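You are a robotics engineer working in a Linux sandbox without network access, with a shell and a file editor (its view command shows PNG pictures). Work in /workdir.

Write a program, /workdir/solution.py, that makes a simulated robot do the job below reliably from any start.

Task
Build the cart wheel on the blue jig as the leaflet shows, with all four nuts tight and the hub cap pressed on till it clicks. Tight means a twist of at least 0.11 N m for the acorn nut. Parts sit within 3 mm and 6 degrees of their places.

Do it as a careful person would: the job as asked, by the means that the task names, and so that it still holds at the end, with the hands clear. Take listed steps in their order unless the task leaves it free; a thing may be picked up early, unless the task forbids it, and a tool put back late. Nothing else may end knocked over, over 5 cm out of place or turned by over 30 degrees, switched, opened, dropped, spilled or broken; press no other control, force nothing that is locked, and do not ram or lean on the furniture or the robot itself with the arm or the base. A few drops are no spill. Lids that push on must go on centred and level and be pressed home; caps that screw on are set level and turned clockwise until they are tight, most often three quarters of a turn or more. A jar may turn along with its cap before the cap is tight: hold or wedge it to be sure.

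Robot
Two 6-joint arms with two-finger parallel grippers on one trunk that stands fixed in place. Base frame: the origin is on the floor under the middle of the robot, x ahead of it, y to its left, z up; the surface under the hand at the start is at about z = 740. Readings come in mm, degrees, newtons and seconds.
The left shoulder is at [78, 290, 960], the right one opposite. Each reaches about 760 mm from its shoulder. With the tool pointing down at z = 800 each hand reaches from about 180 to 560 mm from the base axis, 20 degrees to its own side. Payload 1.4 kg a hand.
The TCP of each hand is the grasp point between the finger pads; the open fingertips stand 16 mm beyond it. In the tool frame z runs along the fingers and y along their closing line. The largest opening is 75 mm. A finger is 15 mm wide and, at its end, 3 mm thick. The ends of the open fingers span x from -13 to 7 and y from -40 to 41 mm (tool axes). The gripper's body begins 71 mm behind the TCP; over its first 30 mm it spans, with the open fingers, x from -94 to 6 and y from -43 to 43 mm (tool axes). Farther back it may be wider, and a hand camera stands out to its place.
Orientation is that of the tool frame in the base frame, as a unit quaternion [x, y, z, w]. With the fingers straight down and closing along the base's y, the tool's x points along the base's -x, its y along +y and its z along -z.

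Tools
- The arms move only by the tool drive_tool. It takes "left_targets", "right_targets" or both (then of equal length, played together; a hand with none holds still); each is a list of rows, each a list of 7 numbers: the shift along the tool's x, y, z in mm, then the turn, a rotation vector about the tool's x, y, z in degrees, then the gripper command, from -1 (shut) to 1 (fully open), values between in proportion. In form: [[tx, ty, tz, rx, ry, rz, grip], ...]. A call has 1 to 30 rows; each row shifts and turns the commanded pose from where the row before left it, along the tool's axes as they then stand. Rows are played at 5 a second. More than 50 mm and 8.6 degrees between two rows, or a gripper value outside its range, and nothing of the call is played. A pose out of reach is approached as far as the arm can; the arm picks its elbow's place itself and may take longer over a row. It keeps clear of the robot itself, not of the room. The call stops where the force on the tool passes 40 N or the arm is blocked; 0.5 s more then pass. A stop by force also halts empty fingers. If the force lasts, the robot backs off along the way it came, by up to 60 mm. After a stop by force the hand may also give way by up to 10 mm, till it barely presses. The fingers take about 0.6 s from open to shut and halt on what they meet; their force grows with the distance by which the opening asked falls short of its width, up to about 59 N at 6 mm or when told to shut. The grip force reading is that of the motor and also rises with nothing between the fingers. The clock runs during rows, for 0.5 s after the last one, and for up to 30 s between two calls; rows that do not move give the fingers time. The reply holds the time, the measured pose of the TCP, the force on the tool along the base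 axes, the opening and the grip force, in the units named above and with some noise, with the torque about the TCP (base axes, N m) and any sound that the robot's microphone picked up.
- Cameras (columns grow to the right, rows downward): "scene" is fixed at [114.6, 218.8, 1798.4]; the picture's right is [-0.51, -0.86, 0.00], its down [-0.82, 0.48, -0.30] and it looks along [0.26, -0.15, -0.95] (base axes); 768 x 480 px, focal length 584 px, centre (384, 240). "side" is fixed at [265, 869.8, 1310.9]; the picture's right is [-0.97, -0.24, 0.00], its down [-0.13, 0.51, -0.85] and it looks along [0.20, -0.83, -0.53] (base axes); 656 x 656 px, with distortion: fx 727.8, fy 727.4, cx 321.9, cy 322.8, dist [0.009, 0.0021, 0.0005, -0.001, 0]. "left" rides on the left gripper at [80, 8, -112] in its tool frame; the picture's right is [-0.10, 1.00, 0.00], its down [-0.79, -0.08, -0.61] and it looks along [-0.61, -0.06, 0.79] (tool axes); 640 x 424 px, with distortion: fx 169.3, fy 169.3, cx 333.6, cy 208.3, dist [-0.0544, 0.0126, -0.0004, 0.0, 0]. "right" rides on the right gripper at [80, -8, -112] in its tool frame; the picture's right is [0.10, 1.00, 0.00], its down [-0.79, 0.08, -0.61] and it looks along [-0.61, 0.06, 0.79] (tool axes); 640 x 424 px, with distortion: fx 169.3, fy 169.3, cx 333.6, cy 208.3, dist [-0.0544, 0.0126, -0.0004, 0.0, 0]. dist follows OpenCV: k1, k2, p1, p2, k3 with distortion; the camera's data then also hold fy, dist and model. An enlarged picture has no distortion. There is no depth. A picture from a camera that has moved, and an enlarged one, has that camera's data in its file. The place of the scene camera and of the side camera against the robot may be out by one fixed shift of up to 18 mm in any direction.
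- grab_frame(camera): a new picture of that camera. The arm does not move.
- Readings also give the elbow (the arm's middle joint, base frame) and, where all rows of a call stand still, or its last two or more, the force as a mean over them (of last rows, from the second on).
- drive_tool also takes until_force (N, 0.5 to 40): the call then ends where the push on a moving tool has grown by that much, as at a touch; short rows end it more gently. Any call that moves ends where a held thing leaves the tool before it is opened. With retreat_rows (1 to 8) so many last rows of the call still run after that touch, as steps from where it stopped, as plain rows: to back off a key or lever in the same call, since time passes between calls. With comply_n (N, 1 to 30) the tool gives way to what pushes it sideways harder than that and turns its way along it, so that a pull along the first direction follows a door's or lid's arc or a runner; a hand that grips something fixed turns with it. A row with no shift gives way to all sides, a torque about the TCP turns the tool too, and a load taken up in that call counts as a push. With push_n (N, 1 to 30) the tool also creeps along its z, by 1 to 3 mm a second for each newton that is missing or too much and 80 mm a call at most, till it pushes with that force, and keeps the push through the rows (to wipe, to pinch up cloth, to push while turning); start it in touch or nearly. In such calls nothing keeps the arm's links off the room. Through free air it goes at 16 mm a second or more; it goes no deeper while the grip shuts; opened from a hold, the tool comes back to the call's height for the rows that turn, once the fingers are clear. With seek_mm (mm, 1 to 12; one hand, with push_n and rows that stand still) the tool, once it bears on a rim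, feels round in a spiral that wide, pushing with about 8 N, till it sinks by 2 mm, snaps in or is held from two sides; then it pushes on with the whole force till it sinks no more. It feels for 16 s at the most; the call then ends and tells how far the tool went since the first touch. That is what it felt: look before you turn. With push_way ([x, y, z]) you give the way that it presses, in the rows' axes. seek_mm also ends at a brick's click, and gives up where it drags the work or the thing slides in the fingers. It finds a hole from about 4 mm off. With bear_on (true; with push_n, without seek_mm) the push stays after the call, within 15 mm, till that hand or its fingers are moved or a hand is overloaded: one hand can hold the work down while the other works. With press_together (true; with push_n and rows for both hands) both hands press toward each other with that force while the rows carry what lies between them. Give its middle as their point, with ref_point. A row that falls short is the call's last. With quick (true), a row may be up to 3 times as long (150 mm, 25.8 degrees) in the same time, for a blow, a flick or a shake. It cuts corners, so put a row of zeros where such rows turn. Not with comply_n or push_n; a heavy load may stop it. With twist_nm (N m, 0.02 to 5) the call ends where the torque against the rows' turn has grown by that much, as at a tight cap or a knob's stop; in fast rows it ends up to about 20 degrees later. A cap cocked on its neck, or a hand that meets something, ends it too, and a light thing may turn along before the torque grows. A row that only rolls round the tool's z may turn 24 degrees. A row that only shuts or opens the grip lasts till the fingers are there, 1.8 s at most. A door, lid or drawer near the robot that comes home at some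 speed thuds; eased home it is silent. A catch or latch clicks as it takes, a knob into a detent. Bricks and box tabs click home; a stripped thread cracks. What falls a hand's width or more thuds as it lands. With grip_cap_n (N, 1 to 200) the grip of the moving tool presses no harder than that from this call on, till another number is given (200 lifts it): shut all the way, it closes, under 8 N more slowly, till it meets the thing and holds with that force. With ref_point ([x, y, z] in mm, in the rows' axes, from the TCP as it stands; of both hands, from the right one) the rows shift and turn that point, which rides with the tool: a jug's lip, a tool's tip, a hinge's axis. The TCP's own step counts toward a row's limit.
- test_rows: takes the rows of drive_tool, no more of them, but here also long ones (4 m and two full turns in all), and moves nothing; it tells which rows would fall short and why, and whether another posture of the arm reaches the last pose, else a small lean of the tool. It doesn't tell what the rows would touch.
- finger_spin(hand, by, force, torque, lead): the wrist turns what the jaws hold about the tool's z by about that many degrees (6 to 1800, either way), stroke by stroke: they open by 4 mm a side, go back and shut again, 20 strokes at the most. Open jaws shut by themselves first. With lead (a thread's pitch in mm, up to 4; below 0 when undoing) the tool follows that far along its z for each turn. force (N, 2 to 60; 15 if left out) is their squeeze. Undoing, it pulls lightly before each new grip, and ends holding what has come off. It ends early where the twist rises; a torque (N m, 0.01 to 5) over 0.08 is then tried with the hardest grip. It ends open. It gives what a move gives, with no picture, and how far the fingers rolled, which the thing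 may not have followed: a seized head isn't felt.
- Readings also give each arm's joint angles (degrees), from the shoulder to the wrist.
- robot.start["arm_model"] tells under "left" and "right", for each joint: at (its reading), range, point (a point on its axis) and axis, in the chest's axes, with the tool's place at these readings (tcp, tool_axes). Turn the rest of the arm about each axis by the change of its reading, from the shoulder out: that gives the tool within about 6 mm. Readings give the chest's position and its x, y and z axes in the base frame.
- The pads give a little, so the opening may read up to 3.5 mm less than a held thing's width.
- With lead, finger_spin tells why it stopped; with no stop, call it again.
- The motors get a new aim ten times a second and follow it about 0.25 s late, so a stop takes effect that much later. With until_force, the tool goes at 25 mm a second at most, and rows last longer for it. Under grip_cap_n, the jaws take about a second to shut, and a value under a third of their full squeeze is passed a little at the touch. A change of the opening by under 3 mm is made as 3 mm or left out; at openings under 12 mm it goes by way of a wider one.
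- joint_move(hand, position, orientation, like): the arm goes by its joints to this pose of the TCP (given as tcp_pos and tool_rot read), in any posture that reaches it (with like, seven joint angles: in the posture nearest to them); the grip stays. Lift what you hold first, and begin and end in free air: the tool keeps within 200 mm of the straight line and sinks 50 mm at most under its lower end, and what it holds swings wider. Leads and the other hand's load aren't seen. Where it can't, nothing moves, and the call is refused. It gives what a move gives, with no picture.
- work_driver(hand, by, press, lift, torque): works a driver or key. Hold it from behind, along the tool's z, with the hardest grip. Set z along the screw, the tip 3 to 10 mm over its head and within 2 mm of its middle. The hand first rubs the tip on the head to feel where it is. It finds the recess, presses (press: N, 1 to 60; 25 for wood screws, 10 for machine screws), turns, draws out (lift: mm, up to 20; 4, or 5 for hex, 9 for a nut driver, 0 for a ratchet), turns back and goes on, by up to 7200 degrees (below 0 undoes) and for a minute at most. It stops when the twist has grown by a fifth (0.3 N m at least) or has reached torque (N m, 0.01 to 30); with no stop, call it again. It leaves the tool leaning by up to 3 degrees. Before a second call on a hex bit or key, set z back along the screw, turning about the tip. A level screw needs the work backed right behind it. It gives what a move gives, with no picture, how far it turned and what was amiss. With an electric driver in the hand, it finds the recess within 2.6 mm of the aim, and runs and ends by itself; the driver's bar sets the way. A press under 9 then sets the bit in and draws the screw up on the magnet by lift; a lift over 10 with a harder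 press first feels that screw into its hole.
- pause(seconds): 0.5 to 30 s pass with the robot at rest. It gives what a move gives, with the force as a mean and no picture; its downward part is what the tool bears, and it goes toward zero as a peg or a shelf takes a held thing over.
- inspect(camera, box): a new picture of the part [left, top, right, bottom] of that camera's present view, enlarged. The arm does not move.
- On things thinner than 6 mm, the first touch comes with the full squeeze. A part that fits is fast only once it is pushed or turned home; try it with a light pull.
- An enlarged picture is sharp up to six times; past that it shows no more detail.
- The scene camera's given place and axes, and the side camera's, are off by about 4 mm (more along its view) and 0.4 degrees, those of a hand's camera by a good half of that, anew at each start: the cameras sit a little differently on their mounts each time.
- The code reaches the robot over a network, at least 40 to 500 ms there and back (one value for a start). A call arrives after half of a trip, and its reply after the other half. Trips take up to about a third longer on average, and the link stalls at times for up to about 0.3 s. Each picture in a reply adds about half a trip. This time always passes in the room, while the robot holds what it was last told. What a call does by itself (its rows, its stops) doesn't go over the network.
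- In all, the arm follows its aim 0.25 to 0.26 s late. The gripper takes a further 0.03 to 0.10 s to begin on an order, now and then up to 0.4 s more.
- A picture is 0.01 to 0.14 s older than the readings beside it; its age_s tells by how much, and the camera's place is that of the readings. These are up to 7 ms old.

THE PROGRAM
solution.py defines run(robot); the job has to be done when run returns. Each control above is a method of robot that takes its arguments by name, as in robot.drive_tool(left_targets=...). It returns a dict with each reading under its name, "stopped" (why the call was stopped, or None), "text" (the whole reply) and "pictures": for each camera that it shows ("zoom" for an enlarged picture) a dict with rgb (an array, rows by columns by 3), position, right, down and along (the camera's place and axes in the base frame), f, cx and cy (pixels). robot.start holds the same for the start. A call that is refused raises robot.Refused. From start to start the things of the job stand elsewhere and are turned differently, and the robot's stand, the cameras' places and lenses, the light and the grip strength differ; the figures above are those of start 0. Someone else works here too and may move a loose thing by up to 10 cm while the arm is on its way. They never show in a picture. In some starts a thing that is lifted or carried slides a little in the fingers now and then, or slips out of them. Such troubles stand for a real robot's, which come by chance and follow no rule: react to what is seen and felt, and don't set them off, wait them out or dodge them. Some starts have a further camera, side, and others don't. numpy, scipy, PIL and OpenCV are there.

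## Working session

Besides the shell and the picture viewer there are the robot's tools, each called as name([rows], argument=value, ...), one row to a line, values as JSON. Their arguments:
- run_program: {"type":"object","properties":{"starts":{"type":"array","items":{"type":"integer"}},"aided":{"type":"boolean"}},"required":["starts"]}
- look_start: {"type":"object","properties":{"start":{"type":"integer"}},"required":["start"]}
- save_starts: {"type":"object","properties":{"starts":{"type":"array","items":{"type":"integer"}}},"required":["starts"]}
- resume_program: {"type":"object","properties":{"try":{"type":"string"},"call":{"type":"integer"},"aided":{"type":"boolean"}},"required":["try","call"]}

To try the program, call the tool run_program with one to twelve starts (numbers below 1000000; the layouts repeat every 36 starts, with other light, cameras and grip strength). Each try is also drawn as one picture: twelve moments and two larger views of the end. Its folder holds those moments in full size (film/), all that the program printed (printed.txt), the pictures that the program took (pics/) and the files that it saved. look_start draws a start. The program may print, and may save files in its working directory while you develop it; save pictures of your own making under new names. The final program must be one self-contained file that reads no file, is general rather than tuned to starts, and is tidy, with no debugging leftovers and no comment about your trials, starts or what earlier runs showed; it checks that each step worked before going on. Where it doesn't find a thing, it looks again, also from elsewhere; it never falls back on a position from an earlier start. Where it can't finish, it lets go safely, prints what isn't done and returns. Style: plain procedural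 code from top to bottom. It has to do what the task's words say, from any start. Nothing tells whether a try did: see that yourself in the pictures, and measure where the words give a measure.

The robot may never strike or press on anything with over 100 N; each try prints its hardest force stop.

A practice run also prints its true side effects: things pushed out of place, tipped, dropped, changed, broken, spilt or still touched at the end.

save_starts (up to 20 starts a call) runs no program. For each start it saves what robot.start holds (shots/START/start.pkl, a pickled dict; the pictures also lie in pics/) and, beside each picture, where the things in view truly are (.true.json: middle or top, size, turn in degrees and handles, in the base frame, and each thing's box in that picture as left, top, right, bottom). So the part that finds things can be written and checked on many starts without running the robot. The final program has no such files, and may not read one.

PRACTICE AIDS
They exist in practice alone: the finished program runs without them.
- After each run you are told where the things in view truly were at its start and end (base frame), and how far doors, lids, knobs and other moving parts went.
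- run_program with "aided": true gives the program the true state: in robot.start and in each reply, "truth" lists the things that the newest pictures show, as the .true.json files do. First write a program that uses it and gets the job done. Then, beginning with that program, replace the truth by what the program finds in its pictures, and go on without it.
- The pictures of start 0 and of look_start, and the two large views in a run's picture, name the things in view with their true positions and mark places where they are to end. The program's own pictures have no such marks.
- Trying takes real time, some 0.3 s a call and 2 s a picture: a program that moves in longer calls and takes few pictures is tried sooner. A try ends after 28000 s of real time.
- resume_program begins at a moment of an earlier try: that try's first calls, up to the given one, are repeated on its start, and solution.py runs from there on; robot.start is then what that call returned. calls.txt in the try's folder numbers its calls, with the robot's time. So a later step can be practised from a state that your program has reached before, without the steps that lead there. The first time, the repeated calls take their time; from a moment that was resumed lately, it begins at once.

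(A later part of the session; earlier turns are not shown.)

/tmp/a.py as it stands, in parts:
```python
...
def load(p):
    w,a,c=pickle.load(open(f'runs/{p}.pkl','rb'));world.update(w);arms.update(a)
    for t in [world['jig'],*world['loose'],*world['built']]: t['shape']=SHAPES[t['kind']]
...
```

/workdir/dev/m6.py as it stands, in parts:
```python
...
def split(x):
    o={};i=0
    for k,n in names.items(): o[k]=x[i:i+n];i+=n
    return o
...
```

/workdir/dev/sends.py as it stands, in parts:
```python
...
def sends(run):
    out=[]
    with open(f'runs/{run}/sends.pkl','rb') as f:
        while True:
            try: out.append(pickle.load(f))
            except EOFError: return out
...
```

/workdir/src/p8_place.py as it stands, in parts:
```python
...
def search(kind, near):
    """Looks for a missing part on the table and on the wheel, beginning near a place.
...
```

View /workdir/runs/067_start147/film.png

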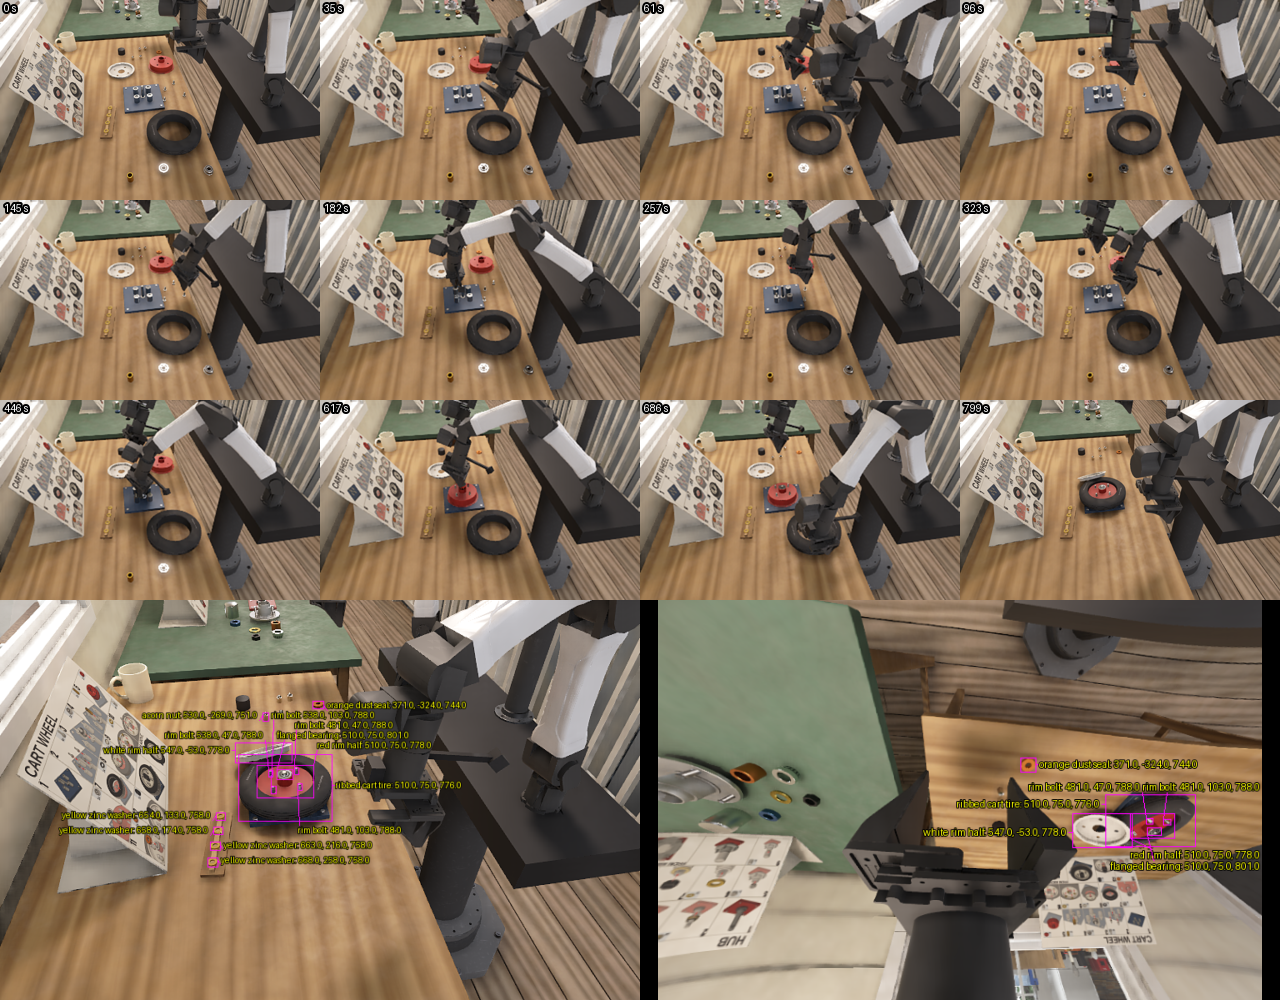

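```bash
cd /workdir; python - <<'E'
import glob,re,pickle,numpy as np
np.set_printoptions(precision=1,suppress=True,linewidth=200)
rows=[]
for f in sorted(glob.glob('runs/05[2-9]*/log.txt')+glob.glob('runs/06*/log.txt')):
    L=open(f).read(); m=re.search(r'STEP 9 .*?(STEP 10|\Z)',L,re.S)
    if not m: continue
    for g in re.finditer(r'at grasp \[(.*?)\].*?closed ([\d.]+) \[(.*?)\].*?in hand [\d.]+ [\d.]+ \d+ \[(.*?)\](.{0,400})',m.group(0),re.S):
        rows.append((f.split('/')[1],np.array(g[1].split(),float),float(g[2]),np.array(g[4].split(),float),'SLIP' in g[5]))
print(len(rows)); print(np.percentile([r[1] for r in rows],[2,10,50,90,98],axis=0)); print(np.percentile([r[3] for r in rows],[2,10,50,90,98],axis=0))
for r in rows:
    if r[4] or np.linalg.norm(r[1])>2.5 or r[3][2]<-3.5: print(*r)
f=open('runs/067_start147/sends.pkl','rb')
while 1:
    try: s=pickle.load(f)
    except EOFError: break
    if 480<=s['call']<=505: print(s['call'],s['hand'],s['by'][:3],'q0',s['q0'],'aim0',s['aim0'],'a1',s['aims'][0],'aN',s['aims'][-1],'q',s['q'],s['force'])
E
sed -n 498,512p runs/067_start147/calls.txt | cut -c1-220
```

```text
58
[[-1.8 -2.1 -6.3]
 [-1.4 -1.4 -5.8]
 [-0.3 -0.2 -5.2]
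 [ 0.6  0.9 -4.5]
 [ 1.5  2.1 -4.1]]
[[-2.4 -7.3 -7.3 -2.7  0.4 -7. ]
 [-0.8 -4.1 -6.2 -2.3  1.1 -5. ]
 [ 1.3 -2.6 -4.1 -0.9  2.4 -2.9]
 [ 3.2  3.6 -2.6  0.1  3.7  3.2]
 [ 3.9  4.7 -1.6  0.8  4.   3.6]]
052_start37 [ 0.1  0.  -5.3] 7.8 [-0.3  2.8 -3.7 -1.3  2.1  3.3] False
052_start39 [ 0.2  2.1 -4.9] 6.6 [ 0.3  4.8 -3.2 -1.4  1.5  3.1] False
052_start42 [-1.  -0.4 -5.3] 6.8 [ 1.8 -3.2 -3.7 -1.6  1.8 -2.2] False
052_start44 [-0.4  2.1 -4.8] 7.3 [ 1.3 -2.1 -6.9 -2.3  3.9 -2.3] False
052_start45 [ 0.3  0.9 -5. ] 7.4 [ 1.6 -3.  -5.5 -2.3  3.  -3.5] False
052_start48 [ 0.1 -0.7 -4. ] 7.8 [ 2.8 -3.3 -4.9 -2.   2.3 -3.1] False
052_start49 [-0.6 -0.1 -5.4] 8.1 [ 0.1 -4.4 -3.5  0.6  1.8 -3.2] False
052_start51 [-0.7 -0.5 -4.9] 7.7 [-0.4  3.2 -4.2 -1.   2.5  1.9] False
052_start52 [-0.1  0.2 -5. ] 7.4 [ 1.7 -2.5 -2.9 -0.7  1.7 -2.2] False
052_start53 [-1.2  0.3 -4.9] 7.7 [ 3.  -2.7 -3.4 -0.1  2.4 -4.6] False
052_start55 [-1.5  1.  -4.8] 8.0 [ 4.2 -3.9 -3.7 -0.9  1.8 -4.7] True
052_start55 [-1.6 -0.7 -5.6] 8.0 [ 3.4 -3.5 -3.1 -0.9  1.3 -4.3] False
058_start108 [-0.3  0.1 -5.2] 8.0 [ 0.1 -4.  -3.8  0.9  1.9 -3.4] False
058_start109 [-0.8 -0.4 -4.3] 7.6 [-0.7  2.5 -4.8 -1.4  3.2  1.6] False
058_start110 [-0.6 -0.8 -5.8] 7.8 [ 2.4 -3.  -6.2 -2.4  3.2 -3.2] False
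058_start112 [-0.2  0.  -4.5] 7.8 [-0.3  3.6 -5.  -0.9  3.1  2.9] False
058_start113 [ 0.5  0.3 -4.9] 7.5 [-0.8  2.7 -5.5 -1.   3.7  1.4] False
058_start115 [ 0.2  0.1 -4.8] 7.8 [-0.1  3.  -4.3 -1.2  2.4  2.5] False
058_start118 [-0.3 -0.5 -5.7] 7.1 [-2.6 -7.4 -2.7  1.4  1.  -7.1] False
058_start119 [-0.1 -1.4 -4.6] 8.0 [-0.4  3.9 -3.1 -0.4  1.8  3.6] False
058_start121 [-1.4 -0.1 -5.2] 7.9 [ 3.7 -3.5 -4.9 -1.2  3.  -3.6] False
058_start122 [-0.4 -0.5 -4.3] 8.0 [-0.1  2.7 -3.9 -1.9  2.2  3.6] False
058_start125 [ 0.6  0.3 -5.1] 7.7 [ 1.9 -2.6 -4.  -1.6  1.8 -1. ] False
058_start126 [ 0.3  2.3 -4.1] 7.6 [ 2.6 -2.6 -3.5 -0.4  2.1 -4.7] False
061_start1028 [-0.5 -1.4 -5.8] 7.9 [ 2.8 -2.7 -5.2 -1.2  2.9 -5. ] False
061_start1032 [ 0.1 -1.7 -5.5] 7.4 [ 2.8 -3.8 -4.9 -2.5  1.9 -2.6] False
061_start1035 [ 0.3 -1.5 -4.7] 7.0 [-0.8  2.  -4.8 -1.5  3.2  1.7] False
061_start1038 [-0.9  0.5 -5.3] 7.0 [-0.8  2.6 -5.9 -0.9  3.7  1.6] False
061_start1040 [ 0.3  0.2 -5.5] 7.6 [ 2.1 -3.1 -6.3 -2.5  3.3 -3.8] False
061_start1041 [-0.9  0.2 -5.1] 6.6 [ 2.1 -3.6 -2.4 -0.3  1.3 -3.7] False
061_start1042 [ 0.5 -0.3 -4.8] 7.4 [-0.7  3.6 -3.8 -0.6  2.4  2.7] False
061_start1043 [-0.9 -1.4 -5.2] 7.3 [-0.5  4.3 -4.7 -0.4  2.9  3.3] False
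061_start33 [-0.8 -0.7 -5.9] 6.8 [ 2.1 -3.4 -2.8 -0.8  1.2 -4.3] False
061_start34 [-0.5  0.2 -5.2] 7.2 [-0.7  3.8 -4.3 -0.5  2.7  2.5] False
061_start69 [ 0.2 -0.4 -5.9] 6.7 [ 2.  -3.1 -2.   0.1  1.  -3.6] False
061_start70 [-0.  -0.3 -4.7] 7.1 [-0.7  2.7 -3.8 -0.9  2.5  1.5] False
065_start131 [-0.1 -0.8 -4.5] 6.8 [-0.9  2.9 -3.  -0.7  1.8  1.4] False
065_start132 [-1.8  0.  -5.5] 7.8 [ 1.6 -2.4 -7.9 -2.6  4.6 -4.9] False
065_start133 [-2.6 -0.3 -6. ] 7.9 [ 3.1 -3.  -3.3  0.2  2.5 -6.3] False
065_start134 [ 0.9  0.1 -5.5] 8.2 [ 3.8 -3.6 -3.5 -0.9  1.7 -5.2] False
065_start34 [ 0.5 -0.6 -4.9] 7.0 [-0.9  2.9 -5.1 -0.8  3.4  0.4] False
065_start69 [ 1.5 -2.2 -6.4] 6.7 [ 3.9 -6.5 -2.3 -1.7  0.2 -4.8] False
066_start131 [ 0.7  0.3 -4.8] 6.8 [-1.2  2.5 -3.8 -0.6  2.7  2.1] False
066_start132 [ 0.1 -0.2 -5.3] 7.8 [ 2.5 -3.  -4.7 -1.6  2.4 -4.9] False
066_start133 [-0.5 -0.3 -5.5] 7.7 [ 2.6 -2.4 -5.6 -0.5  3.9 -5.6] False
066_start69 [ 1.6 -0.9 -5.7] 6.7 [ 2.8 -4.8 -1.6 -0.1  0.7 -3.9] False
067_start144 [-1.4 -1.  -5.8] 8.1 [-0.2 -4.3 -4.3  0.3  2.6 -3.8] False
067_start145 [ 0.3 -0.8 -5. ] 7.5 [-0.6  3.3 -4.5 -0.5  2.9  2.6] False
067_start146 [-0.7  0.6 -5. ] 8.2 [ 2.2 -2.4 -2.8  0.   2.  -4.6] False
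067_start147 [ 3.8 -5.6 -4.1] 7.4 [ 4.  -3.4 -5.5 -0.7  4.  -4.5] True
067_start148 [-1.7  0.2 -5.2] 7.8 [-0.6  3.3 -5.7 -0.3  3.8  1.4] False
067_start149 [-0.1  1.  -5.2] 7.8 [-0.8  3.1 -5.1 -0.8  3.5  2.1] False
067_start150 [-0.2 -0.8 -6.1] 6.6 [ 1.3 -2.7 -7.4 -2.7  4.  -1.7] False
067_start151 [-0.1 -0.9 -4.4] 7.9 [-0.2  2.8 -3.1 -1.7  1.6  3.2] False
067_start152 [-1.7 -1.8 -6.4] 7.5 [ 1.8 -3.  -6.5 -2.7  3.5 -4.5] False
067_start153 [-1.3  0.  -5.3] 7.8 [ 1.7 -2.5 -6.4 -2.1  3.5 -5.5] False
067_start154 [-0.9  0.4 -5.2] 7.0 [-2.9 -8.5 -1.2 -0.1  0.4 -8.7] False
067_start155 [-1.3  1.4 -5.7] 8.1 [ 0.1  5.6 -1.7 -1.7  0.7  6.7] False
480 right ['follow', 'move', 'pick_up'] q0 [-3.8 57.  74.7 29.  59.1 31.8] aim0 [-3.4 58.8 73.6 27.9 58.5 32.4] a1 [-3.1 59.1 73.4 27.5 58.4 32.7] aN [-1.9 61.4 72.4 26.  60.4 33.7] q [-2.4 59.4 74.  26.8 59.3 32.9] [-6.5  0.1  1.5]
481 right ['nudge', 'settle', 'pick_up'] q0 [-2.4 59.4 74.  26.8 59.3 32.9] aim0 [-1.9 61.4 72.4 26.  60.4 33.7] a1 [-2.4 59.6 73.6 26.7 60.9 34.2] aN [-2.4 59.6 73.6 26.7 60.9 34.2] q [-2.5 59.3 74.  26.8 60.  33.5] [1.9 0.1 0. ]
483 right ['nudge', 'settle', 'pick_up'] q0 [-2.5 59.3 74.  26.8 60.  33.5] aim0 [-2.4 59.6 73.6 26.7 60.9 34.2] a1 [-1.  59.5 73.6 25.4 62.8 33.4] aN [-1.  59.5 73.6 25.4 62.8 33.4] q [-2.1 59.3 74.  26.6 61.1 33.5] [ 1.4 -3.8  3.4]
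484 right ['nudge', 'settle', 'pick_up'] q0 [-2.1 59.3 74.  26.6 61.1 33.5] aim0 [-1.  59.5 73.6 25.4 62.8 33.4] a1 [-0.8 59.5 73.6 25.3 63.  33.5] aN [-0.8 59.5 73.6 25.3 63.  33.5] q [-2.  59.3 74.  26.6 61.2 33.5] [-1.7 -2.6  2.6]
485 right ['nudge', 'settle', 'pick_up'] q0 [-2.  59.3 74.  26.6 61.2 33.5] aim0 [-0.8 59.5 73.6 25.3 63.  33.5] a1 [-0.6 59.4 73.6 25.3 63.2 33.5] aN [-0.6 59.4 73.6 25.3 63.2 33.5] q [-2.  59.2 74.  26.6 61.3 33.6] [-0.6 -3.4  4.4]
486 right ['nudge', 'settle', 'pick_up'] q0 [-2.  59.2 74.  26.6 61.3 33.6] aim0 [-0.6 59.4 73.6 25.3 63.2 33.5] a1 [-0.5 59.4 73.6 25.3 63.3 33.5] aN [-0.5 59.4 73.6 25.3 63.3 33.5] q [-1.8 59.1 74.1 26.5 61.7 33.6] [ 4.  -2.8  2.9]
487 right ['nudge', 'settle', 'pick_up'] q0 [-1.8 59.1 74.1 26.5 61.7 33.6] aim0 [-0.5 59.4 73.6 25.3 63.3 33.5] a1 [-0.6 59.3 73.6 25.1 61.  33.5] aN [-0.6 59.3 73.6 25.1 61.  33.5] q [-1.8 59.1 74.  26.6 61.6 33.6] [ 0.3 -3.4  2.2]
488 right ['nudge', 'settle', 'pick_up'] q0 [-1.8 59.1 74.  26.6 61.6 33.6] aim0 [-0.6 59.3 73.6 25.1 61.  33.5] a1 [-0.6 59.3 73.6 25.2 60.9 33.5] aN [-0.6 59.3 73.6 25.2 60.9 33.5] q [-0.8 59.1 74.  26.  61.6 33.6] [ 2.8 -0.3  0. ]
489 right ['follow', 'close_on', 'pick_up'] q0 [-0.8 59.1 74.  26.  61.6 33.6] aim0 [-0.6 59.3 73.6 25.2 60.9 33.5] a1 [-0.1 61.  72.7 25.  61.1 34.3] aN [-2.5 62.5 72.  24.7 59.5 32.6] q [-1.9 60.3 73.7 25.2 59.8 33.5] [-6.   1.1  1.7]
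490 right ['set_fingers', 'close_on', 'pick_up'] q0 [-1.9 60.3 73.7 25.2 59.8 33.5] aim0 [-2.5 62.5 72.  24.7 59.5 32.6] a1 [-2.5 62.5 72.  24.7 59.5 32.6] aN [-2.5 62.5 72.  24.7 59.5 32.6] q [-1.9 60.4 73.6 24.8 59.2 33.2] [-3.8  0.3  2.3]
491 right ['follow', 'move', 'pick_up'] q0 [-1.9 60.4 73.6 24.8 59.2 33.2] aim0 [-2.5 62.5 72.  24.7 59.5 32.6] a1 [-2.4 58.1 72.  25.4 57.6 32.6] aN [-2.4 55.3 71.8 28.4 57.6 32.6] q [-2.  58.  73.2 28.3 59.1 33. ] [ 0.6  0.9 -4.3]
493 left ['follow', 'move', 'travel'] q0 [17.2 50.8 61.7 53.6 89.1  3.4] aim0 [17.3 48.3 62.3 53.7 89.3  3.4] a1 [17.2 47.7 60.  56.  89.3  3.4] aN [  2.7  23.7 100.2  26.3  88.6  -2. ] q [ 3.2 26.2 98.4 27.7 89.2 -1. ] [ 6.1 -1.  -0.1]
494 right ['follow', 'move', 'travel'] q0 [-2.1 58.  73.1 28.3 59.1 33. ] aim0 [-2.4 55.3 71.8 28.4 57.6 32.6] a1 [-2.5 54.9 71.4 29.4 57.4 32.4] aN [ 32.5  35.7 101.7   3.9  80.6  75.6] q [27.4 31.6 99.  11.1 75.9 69.7] [-0.8 -0.1 -0.5]
495 right ['set_fingers', 'open_hand', 'let_go'] q0 [27.4 31.6 99.  11.1 75.9 69.7] aim0 [27.4 31.6 99.  11.1 75.9 69.7] a1 [27.4 31.6 99.  11.1 75.9 69.7] aN [27.4 31.6 99.  11.1 75.9 69.7] q [27.5 31.6 99.  11.1 75.9 69.7] [ 0.7  0.3 -0.4]
496 right ['follow', 'move', 'open_hand'] q0 [27.5 31.6 99.  11.1 75.9 69.7] aim0 [27.4 31.6 99.  11.1 75.9 69.7] a1 [27.6 29.4 99.7 12.  76.5 69.6] aN [ 25.9  22.3 102.4  16.8  74.8  67.8] q [ 26.4  24.3 101.1  16.   75.7  68.6] [ 3.2  2.8 -1.1]
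497 right ['follow', 'move', 'travel'] q0 [ 26.4  24.3 101.1  16.   75.7  68.6] aim0 [ 25.9  22.3 102.4  16.8  74.8  67.8] a1 [ 25.6  22.1 102.1  17.2  75.   67.2] aN [-16.    3.8 109.7  57.   89.4 -15.1] q [-15.4   5.3 108.3  56.5  88.6 -14.1] [ 3.6  0.1 -0.5]
498 left ['follow', 'move', 'travel'] q0 [ 3.2 26.2 98.5 27.5 89.2 -0.9] aim0 [  2.7  23.7 100.2  26.3  88.6  -2. ] a1 [ 4.  23.6 98.1 28.1 90.4  0.5] aN [ 34.4  50.8  37.   63.5 106.9  30. ] q [ 33.6  58.3  22.3  70.2 105.1  29.9] [-3.8  3.1 -1.2]
503 left ['follow', 'move', 'travel'] q0 [ 33.6  58.3  22.3  70.2 105.1  29.9] aim0 [ 34.4  50.8  37.   63.5 106.9  30. ] a1 [ 33.2  53.3  28.8  66.6 104.6  28.7] aN [-15.4   3.2 110.7  54.7  86.9 -17.5] q [ 33.5  59.5  19.3  72.  105.1  29.8] [-1.9 -0.2  0.1]
504 right ['follow', 'move', 'travel'] q0 [-15.5   5.2 108.4  56.5  88.7 -14.2] aim0 [-16.    3.8 109.7  57.   89.4 -15.1] a1 [-14.3   3.5 109.5  57.   90.  -13. ] aN [ 34.5  51.4  35.3  65.1 108.   31.9] q [ 26.8  29.4  72.7  52.6 101.8  25.1] [-4.6 -3.9 -1.8]
498 775.9 s drive_tool
499 776.2 s inspect
500 776.8 s inspect
501 779.2 s inspect
502 783.6 s drive_tool
503 784.5 s joint_move
504 788.0 s drive_tool
505 789.5 s grab_frame
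506 789.9 s grab_frame
507 794.6 s drive_tool
508 798.9 s drive_tool
```

```bash
cd /workdir; W=150 ./lg 067_start154 | awk '/STEP 14/{p=1} p' | grep "STEP\|PUT BACK\|in hand\|] grasp\|enter\|pulled\|at grasp" | awk '/enter/{n++; if(n%3!=1) next} !/enter/{n=0} {print}' | head -n 60
```

```text
[986|1438s] STEP 14 ('nut', (28.28, -28.28))
[989|1442s] grasp nut ((-1.0389320422700998), 'right', (61.96546513803989), 42, 0)
[991|1447s] grasp nut ((-0.928810520401004), 'right', (63.725841689754354), 42, 0)
[1007|1466s] at grasp [2.27 3.27 0.1]
[1010|1470s] in hand 13.00 0.48 66 [0.04 -0.03 0.55 -0.58 0.05 0.3] [0.8 0.5 -3.]
[1032|1492s] enter [0.53 1.02 6.92 2.91 0.97 4.38] [-10.4 -2.1 3.4]
[1038|1505s] pulled 95 -25 [0.95 -0.07 6.43 -0.09 -0.3 -120.23]
[1185|1776s] STEP 15 ('nut', (28.28, 28.28))
[1188|1779s] grasp nut ((-0.49860216600616014), 'right', (-2.857820566903669), 36, 0)
[1190|1785s] grasp nut ((-0.5342199069528031), 'right', (-1.9539067251693503), 36, 0)
[1201|1798s] at grasp [-0.67 -0.11 0.13]
[1204|1802s] in hand 13.00 0.71 80 [-2.18 -0.94 0.45 0.78 -1.83 -5.7] [-0.4 0.1 -3.3]
[1227|1825s] enter [1.37 9.82 -0.39 -0.47 -1.4 -1.01] [-5.2 -3.5 1.4]
[1287|1880s] enter [0.94 -12.04 0.41 -1.16 -0.98 1.78] [0.2 -3.1 3.2]
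[1327|1917s] PUT BACK the nut does not go into its place
[1343|1964s] grasp nut ((-1.0589155617829984), 'right', (8.565317239938992), 36, 0)
[1345|1969s] grasp nut ((-1.0845582507229414), 'right', (9.460890399052964), 36, 0)
[1360|1986s] at grasp [0.71 1.78 2.05]
[1363|1990s] in hand 13.20 0.64 66 [-2.07 -1.25 1.62 0.11 -0.19 0.39] [0.6 -0.8 -2.4]
[1386|2014s] enter [-9. -5.31 0.58 -1.74 2.27 -1.49] [-6.6 -3.7 2.8]
[1446|2067s] enter [-8.52 -5.81 0.98 -0.39 2.55 -1.61] [-6.2 -4.1 2.6]
[1486|2103s] PUT BACK the nut does not go into its place
[1498|2128s] grasp nut ((-1.1099576105682991), 'right', (9.97808922910535), 36, 0)
[1500|2133s] grasp nut ((-1.1360056372565497), 'right', (10.279615117958642), 36, 0)
[1512|2148s] at grasp [-0.13 1.17 0.01]
[1515|2152s] in hand 13.00 0.64 81 [-2.44 -1.35 0.07 0.83 -1.49 0.4] [-0.6 0.1 -3.9]
[1538|2176s] enter [-9.98 -3.66 -0.33 -3.21 2.5 -0.46] [-10.3 -6. 2.6]
[1598|2229s] enter [-6.74 -7.48 -0.3 -0.38 2.39 2.29] [-6.8 -4.2 3.2]
[1641|2268s] enter [1.98 -0.16 6.44 -0.56 1.23 0.98] [-6. -3.9 6.9]
[1644|2273s] PUT BACK the nut does not go into its place
[1653|2293s] grasp fallen nut ((-5.503971694081127), 'right', (15.413517217727929), 48, 0)
[1655|2297s] grasp fallen nut ((-5.495052130736902), 'right', (14.504182476761997), 48, 0)
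[1663|2319s] at grasp [0.01 -0.1 -0.46]
[1666|2323s] in hand 14.90 0.77 97 [0.26 0.04 0.27 0.04 -0.45 -0.51] [-0.7 0.9 -4.]
[1694|2408s] grasp nut ((-0.4972723946828719), 'right', (-30.73601755787432), 36, 0)
[1696|2414s] grasp nut ((-0.5103266388722361), 'right', (-31.026888514594162), 36, 0)
[1709|2430s] at grasp [-0.91 -2.11 -1.82]
[1712|2433s] in hand 13.00 0.56 85 [-0.66 0.33 -0.99 -0.08 -0.14 -1.52] [1. -0.7 -3.2]
[1725|2450s] enter [-0.58 -0.1 6.7 0.42 -1.1 0.69] [-4.7 -2.9 1.7]
[1730|2458s] pulled 70 10 [-0.14 0.32 6.86 -0.24 0.42 -63.26]
[1865|2728s] STEP 16 ('nut', (-28.28, -28.28))
[1868|2731s] grasp nut ((2.971047604440031), 'right', (6.750225254935401), 18, 0)
[1870|2736s] grasp nut ((2.978415965132149), 'right', (7.3459264963358635), 18, 0)
[1881|2749s] at grasp [-0.1 0.86 -0.11]
[1884|2752s] in hand 13.20 0.76 73 [-0.14 -0.06 -0.27 -0.11 0.23 -0.75] [0.3 -1. -2.4]
[1897|2768s] enter [-0.07 0.27 7.19 -0.41 -0.34 2.48] [-4.6 -4. 2.4]
[1903|2780s] pulled 100 -20 [-0.68 0.26 6.87 0.39 -0.3 -120.11]
[2027|3023s] STEP 17 ('nut', (-28.28, 28.28))
[2030|3026s] grasp nut ((-0.11730861292999428), 'right', (-40.51825681446766), 24, 0)
[2032|3033s] grasp nut ((0.11158564251888126), 'right', (-30.24427212927953), 30, 0)
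[2043|3046s] at grasp [-0.64 -0.74 0.57]
[2046|3050s] in hand 13.20 0.56 73 [-0.08 0.03 0.47 -0.49 -0.75 -0.35] [-1.1 0.4 -2.9]
[2059|3065s] enter [1.08 1.36 10.48 -0.18 0.27 -1.26] [-0.3 -0.8 1.]
[2067|3078s] pulled 60 0 [-0.46 0.11 7.05 -0.09 0.2 -59.96]
[2213|3361s] STEP 18 ('seal', (0, 0))
[2213|3361s] grasp seal ((-3.286288468610329), 'right', (-15), 24, 0)
[2215|3366s] grasp seal ((-3.2506731632465855), 'right', (-15), 24, 0)
[2225|3376s] at grasp [0.37 -0.27 -0.8]
[2228|3381s] in hand 30.20 0.78 151 [2.72 -0.65 0.43 -0.38 -0.42 0.] [-0.3 -0.4 -3.6]
[2242|3399s] enter [-0.55 -0.17 3.55 -1.59 -0.41 -0.32] [-3.2 -2.1 1.]
```

```bash
cd /workdir; wc -l src/*.py; cat src/p2_arm.py
```

```text
    53 src/dbg.py
    94 src/p1_geom.py
   302 src/p2_arm.py
   263 src/p3_vision.py
   171 src/p4_shapes.py
   170 src/p5_setup.py
   384 src/p6_survey.py
   464 src/p7_pick.py
   640 src/p8_place.py
  2541 total

# ---------------------------------------------------------------- the arms

LOWEST = np.array([-140, -80, 26, -83, 8, -110.0])
HIGHEST = np.array([165, 112, 168, 83, 172, 110.0])
FRICTION = np.array([0.5, 1.7, 0.9, 0.9, 0.7, 0.75])        # how far each joint trails its aim
SCATTER = np.array([0.1, 0.22, 0.3, 0.2, 0.16, 0.2])        # how well each joint makes a small step
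STIFFNESS = np.array([80, 80, 80, 10, 10, 10.0]) * RAD      # N m for each degree
ERROR_SIZES = np.r_[30, 30, 6, 0.02, 0.02, 4, [3] * 6, [3] * 6, [0.2] * 6, [1.0] * 6]
MIDDLE = np.array([30, 45, 70, 40, 90, 0.0])


def links(hand, q):
    """The frames of the six joints and of the tool, as the motors read them."""
    s = SIDE[hand]
    steps = [pose(rz(-s * q[0]), (60, 300 * s, 960)), pose(ry(q[1]), (20, 0, 0)), pose(ry(q[2]), (0, 0, 264)),
             pose(ry(q[3]), (-60, 0, 245)), pose(rx(-s * (q[4] - 90)), (0, 0, 74)), pose(rz(-s * q[5])),
             shift(44, 0, 166.3)]
    return list(itertools.accumulate(steps, np.matmul))


def jacobian(hand, q, point):
    """Shift of the point and turn of the tool for one degree of each joint."""
    f, s = links(hand, q), SIDE[hand]
    axes = np.array([-s * f[0][:3, 2], f[1][:3, 1], f[2][:3, 1], f[3][:3, 1], -s * f[4][:3, 0], -s * f[5][:3, 2]])
    levers = point - np.array([frame[:3, 3] for frame in f[:6]])
    return np.vstack([np.cross(axes, levers).T * RAD, axes.T])


def solve_joints(hand, tool):
    s, rot = SIDE[hand], tool[:3, :3]
    wrist = tool[:3, 3] - rot @ [44, 0, 166.3] - [60, 300 * s, 960]
    swing = np.arctan2(wrist[1], wrist[0]) / RAD
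    rot = rz(-swing) @ rot
    pitch, side = np.arctan2(rot[0, 2], rot[2, 2]) / RAD % 360, -np.arcsin(rot[1, 2]) / RAD
    rot = rx(-side) @ ry(-pitch) @ rot
    out, up = norm(wrist[:2]) - 20 - 74 * np.sin(pitch * RAD), wrist[2] - 74 * np.cos(pitch * RAD)
    upper, fore = 264, np.hypot(60, 245)
    bend = np.arccos(np.clip((out ** 2 + up ** 2 - upper ** 2 - fore ** 2) / (2 * upper * fore), -1, 1))
    shoulder = (np.arctan2(out, up) - np.arctan2(fore * np.sin(bend), upper + fore * np.cos(bend))) / RAD
    elbow = (bend + np.arctan2(60, 245)) / RAD
    roll = np.arctan2(rot[1, 0], rot[0, 0]) / RAD
    return np.array([-s * swing, shoulder, elbow, pitch - shoulder - elbow, 90 - s * side, -s * roll])


def error_terms(hand, q, play):
    """The arm's errors: of its foot, of its joints (zero, play, scale) and of its hand."""
    e = arms[hand]['errors']
    return twist(e[:6]), e[6:12] - e[18:24] * play + e[24:] * (q - MIDDLE) / 100, twist(e[12:18])


def model_pose(hand, q, play):
    foot, joints, palm = error_terms(hand, q, play)
    return foot @ links(hand, q + joints)[-1] @ palm


def hand_pose(hand):
    """Where the fingers truly are, as far as known."""
    arm = arms[hand]
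    return arm['patch'] @ model_pose(hand, arm['q'], arm['play'])


def joints_for(hand, target):
    arm = arms[hand]
    foot, _, palm = error_terms(hand, MIDDLE, 0)
    q = solve_joints(hand, inv(arm['patch'] @ foot) @ target @ inv(palm))
    return q - error_terms(hand, q, arm['play'])[1]


def joint_room(hand, target):
    q = joints_for(hand, target)
    return min((q - LOWEST).min(), (HIGHEST - q).min())


def fit_errors(hand):
    """Fits the arm's errors to all poses that its camera has measured against the jig."""
    arm = arms[hand]
    spread = np.array([0.4, 0.4, 0.4, 0.12, 0.12, 0.12])
    for _ in range(4):
        normal, right = np.diag(ERROR_SIZES ** -2.0), -arm['errors'] / ERROR_SIZES ** 2
        for q, play, seen in arm['sightings']:
            foot, joints, _ = error_terms(hand, q, play)
            here = model_pose(hand, q, play)
            miss = untwist(inv(here) @ world['jig']['pose'] @ seen) / spread
            local = np.kron(np.eye(2), here[:3, :3].T)
            by_foot = np.eye(6)
            by_foot[:3, 3:] = np.cross(np.eye(3), here[:3, 3] - foot[:3, 3]).T * RAD
            by_joint = (local @ np.kron(np.eye(2), foot[:3, :3])
                        @ jacobian(hand, q + joints, apply(inv(foot), here[:3, 3])))
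            rows = np.hstack([local @ by_foot, by_joint, np.eye(6), -by_joint * play, by_joint * (q - MIDDLE) / 100])
            rows /= spread[:, None]
            weight = 1 / (1 + miss @ miss / 30)
            normal += weight * rows.T @ rows
            right += weight * rows.T @ miss
        arm['errors'] = arm['errors'] + np.linalg.solve(normal, right)


def read_tool(reply, hand):
    return pose(Rotation.from_quat(reply[hand + '_tool_rot']).as_matrix(), reply[hand + '_tcp_pos'])


def read_joints(reply, hand):
    """The joint readings, with their rounding made good from the tool's pose."""
    q, tool = np.array(reply[hand + '_joint angles'])[[0, 1, 3, 4, 5, 6]], read_tool(reply, hand)
    here = links(hand, q)[-1]
    rows = jacobian(hand, q, here[:3, 3])
    miss = np.r_[tool[:3, 3] - here[:3, 3], untwist(tool @ inv(here))[3:]]
    return q + np.linalg.solve(rows.T @ rows + np.eye(6), rows.T @ miss)


def take_readings(reply):
    for hand, arm in arms.items():
        q = read_joints(reply, hand)
        arm['play'], arm['q'] = np.clip(arm['play'] + (q - arm['q']) / 0.17, -1, 1), q
        arm['width'] = reply[hand + '_grip_width']
        arm['force'] = np.array(reply[hand + '_wrist_force'])
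        arm['moment'] = np.array(reply[hand + '_moment'])


def rows_between(a, b, opening, quick):
    step = untwist(inv(a) @ b)
    n = int(max(norm(step[:3]) / 48, norm(step[3:]) / 8.3) / (3 if quick else 1)) + 1
    stops = [blend(a, b, i / n) for i in range(n + 1)]
    return [[*map(float, untwist(inv(p) @ r)), float(opening / 37.5 - 1)] for p, r in zip(stops, stops[1:])]


def regain(hand):
    """After rows that fell short, brings the arm to a known aim close to where it is."""
    arm, robot = arms[hand], world['robot']
    for lift in (0, 15, 40, 80):
        tool = shift(lift / 2, lift / 2 * SIDE[hand], lift) @ links(hand, arm['q'])[-1]
        q = solve_joints(hand, tool)
        try:
            take_readings(robot.joint_move(hand=hand, position=tool[:3, 3].tolist(), like=np.insert(q, 2, 0).tolist(),
                                           orientation=Rotation.from_matrix(tool[:3, :3]).as_quat().tolist()))
        except robot.Refused:
            continue
        arm['aim'], arm['side'] = q, np.zeros(6)
        return
    raise Trouble(f'the {hand} arm is stuck')


def send(hand, aims, opening=None, **options):
    """Plays joint aims, one a row. The opening is one value or one for each aim."""
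    arm = arms[hand]
    openings = np.broadcast_to(arm['opening'] if opening is None else opening, len(aims))
    tools = [links(hand, q)[-1] for q in [arm['aim'], *aims]]
    rows = [row for a, b, o in zip(tools, tools[1:], openings) for row in rows_between(a, b, o, options.get('quick'))]
    arm['aim'], arm['opening'] = aims[-1], openings[-1]
    for first in range(0, len(rows), 30):
        reply = world['robot'].drive_tool(**{hand + '_targets': rows[first:first + 30]}, **options)
        take_readings(reply)
        world['heard'] += [line for line in reply['text'].splitlines() if line.startswith('heard')]
        if reply['stopped']:
            arm['aim'], arm['side'] = arm['q'], np.zeros(6)
            break
        if 'out of reach' in reply['text']:
            regain(hand)
            break
    if arm['held']:
        kind = arm['held']['kind']
        least = GRIPS[kind].width - GRIPS[kind].slack - (3.5 if kind in SLANTS else 0.5)
        if 'left the tool' in str(reply['stopped']) or arm['width'] < least:
            raise Slip(f'the {kind} has slipped out of the fingers')


def bend(hand, point, force, q=None):
    """How far the aims must lie beyond the joints for a point of the hand to press with that force."""
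    return jacobian(hand, arms[hand]['q'] if q is None else q, point)[:3].T @ force / RAD / 1000 / STIFFNESS


def burden(hand):
    """How far the aims must lead to carry what the hand holds."""
    held = arms[hand]['held']
    return bend(hand, place_of(held)[:3, 3], [0, 0, WEIGHTS.get(held['kind'], 0)]) if held else np.zeros(6)


def trail(hand, side):
    """How far the aims must lead for the joints to move to these sides."""
    back, forth = arms[hand]['lead']
    return (forth + back) / 2 + side * (forth - back) / 2 + burden(hand)


def learn_trail(hand, slid, rate):
    """Joints that have just slid to rest show how far they trail."""
    arm = arms[hand]
    behind = arm['aim'] - arm['q'] - burden(hand)
    for j in np.flatnonzero(slid):
        way, side = int(arm['side'][j] > 0), arm['side'][j]
        found = np.clip(behind[j], side * FRICTION[j] - 2.5, side * FRICTION[j] + 2.5)
        arm['lead'][[way, 1 - way], j] += rate * (found - arm['lead'][way, j]) * np.array([1, 0.4])


def follow(hand, path, opening=None, extra=0.0, free=True, **options):
    """Takes the joints along a path, their aims leading by what friction takes, plus extra."""
    arm = arms[hand]
    aims, turned_at, run = [], arm['q'].copy(), np.zeros(6)
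    for q, more in zip(path, np.broadcast_to(extra, (len(path), 6))):
        going = abs(q - turned_at) > 0.12
        side = np.where(going, np.sign(q - turned_at), arm['side'])
        run = run * (side == arm['side']) + going * abs(q - turned_at)
        arm['side'], turned_at = side, np.where(going, q, turned_at)
        aims.append(q + trail(hand, arm['side']) + more)
    send(hand, aims, opening, **options)
    if free:
        learn_trail(hand, run > 0.7, 0.4)


def eased(n):
    return (1 - np.cos(np.arange(1, n + 1) * np.pi / n)) / 2


def line_to(hand, start, end, pace):
    """Joint path of a straight, eased move; pace is the mean step of a row."""
    step = untwist(inv(start) @ end)
    n = int(max(norm(step[:3]) / pace, norm(step[3:]) / min(5, pace / 3))) + 2
    path = [joints_for(hand, blend(start, end, share)) for share in eased(n)]
    return [np.clip(q, LOWEST - [0, 0, 8, 3, 3, 4], HIGHEST + 3) for q in path]


def move(hand, *targets, pace=25, opening=None, free=True):
    stops = [hand_pose(hand), *targets]
    path = [q for a, b in zip(stops, stops[1:]) for q in line_to(hand, a, b, pace)]
    follow(hand, path + path[-1:], opening, free=free)


def miss_of(hand, target, point):
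    """Shift of a point of the hand, and turn, that would bring the hand to the target."""
    here = hand_pose(hand)
    return np.r_[apply(target, point) - apply(here, point), untwist(target @ inv(here))[3:]]


def nudge(hand, miss, point, allowed):
    """One small correction, by those joints that promise to leave the least of the miss."""
    arm = arms[hand]
    rows = jacobian(hand, arm['q'], apply(hand_pose(hand), point)) / allowed[:, None]
    miss = miss / allowed
    best = (np.inf,)
    for chosen in itertools.product((False, True), repeat=6):
        chosen = np.array(chosen)
        if chosen.any():
            part = rows[:, chosen]
            step = np.linalg.solve(part.T @ part + 0.01 * np.eye(chosen.sum()), part.T @ miss)
            cost = norm(miss - part @ step) ** 2 + 0.5 * norm(part * SCATTER[chosen]) ** 2
            if cost < best[0]:
                best = (cost, chosen, step)
    _, chosen, step = best
    before, goal = arm['q'], arm['q'].copy()
    goal[chosen] += step
    arm['side'][chosen] = np.sign(step)
    aim = goal + trail(hand, arm['side'] * chosen)
    send(hand, [aim, aim])
    arm['asked'] = goal - before  #D
    learn_trail(hand, chosen & ((abs(arm['q'] - before) > 0.22) | (abs(goal - before) > 0.45)), 0.4)


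def settle(hand, target, point=(0, 0, 0), allowed=(1, 1, 1, 1.5, 1.5, 1.5), tries=6):
    """Corrects the hand's pose until each part of its miss is about within what is allowed."""
    allowed = np.array(allowed, float)
    for _ in range(tries):
        miss = miss_of(hand, target, point)
        if norm(miss / allowed) < 1.3:
            return True
        nudge(hand, miss, point, allowed)
    return norm(miss_of(hand, target, point) / allowed) < 1.3


def set_fingers(hand, opening, rows=3, **options):
    send(hand, [arms[hand]['aim']] * rows, opening, **options)


def relax(hand, opening=None):
    """Takes the strain out of the joints, and then sets the fingers."""
    arm = arms[hand]
    arm['side'] = np.zeros(6)
    rest = arm['q'] + trail(hand, arm['side'])
    send(hand, [rest] * 5, [arm['opening']] * 2 + [arm['opening'] if opening is None else opening] * 3)


def shoulder_way(hand, point):
    """The point's shift for each mm that the shoulder alone lowers it, and the joints' turn for that."""
    column = jacobian(hand, arms[hand]['q'], point)[:3, 1]
    return column / -column[2], np.eye(6)[1] / -column[2]


def sink(hand, point, depth):
    """Lowers the point by the shoulder alone, the other joints resting."""
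    arm = arms[hand]
    arm['side'] = np.eye(6)[1]
    first, step = arm['q'] + trail(hand, arm['side']), shoulder_way(hand, point)[1] * depth
    send(hand, [first + step * share for share in (0, 0.25, 0.5, 0.75, 1, 1)])


def touch_down(hand, point, gap):
    """Lowers the point until the hand stops following, and leaves it resting there."""
    for depth in (max(gap, 0) + 4, 5, 5):
        before = hand_pose(hand)[2, 3]
        sink(hand, point, depth)
        dbg('   touch', depth, before - hand_pose(hand)[2, 3])  #D
        if before - hand_pose(hand)[2, 3] < depth - 2.5:
            break
    relax(hand)
```

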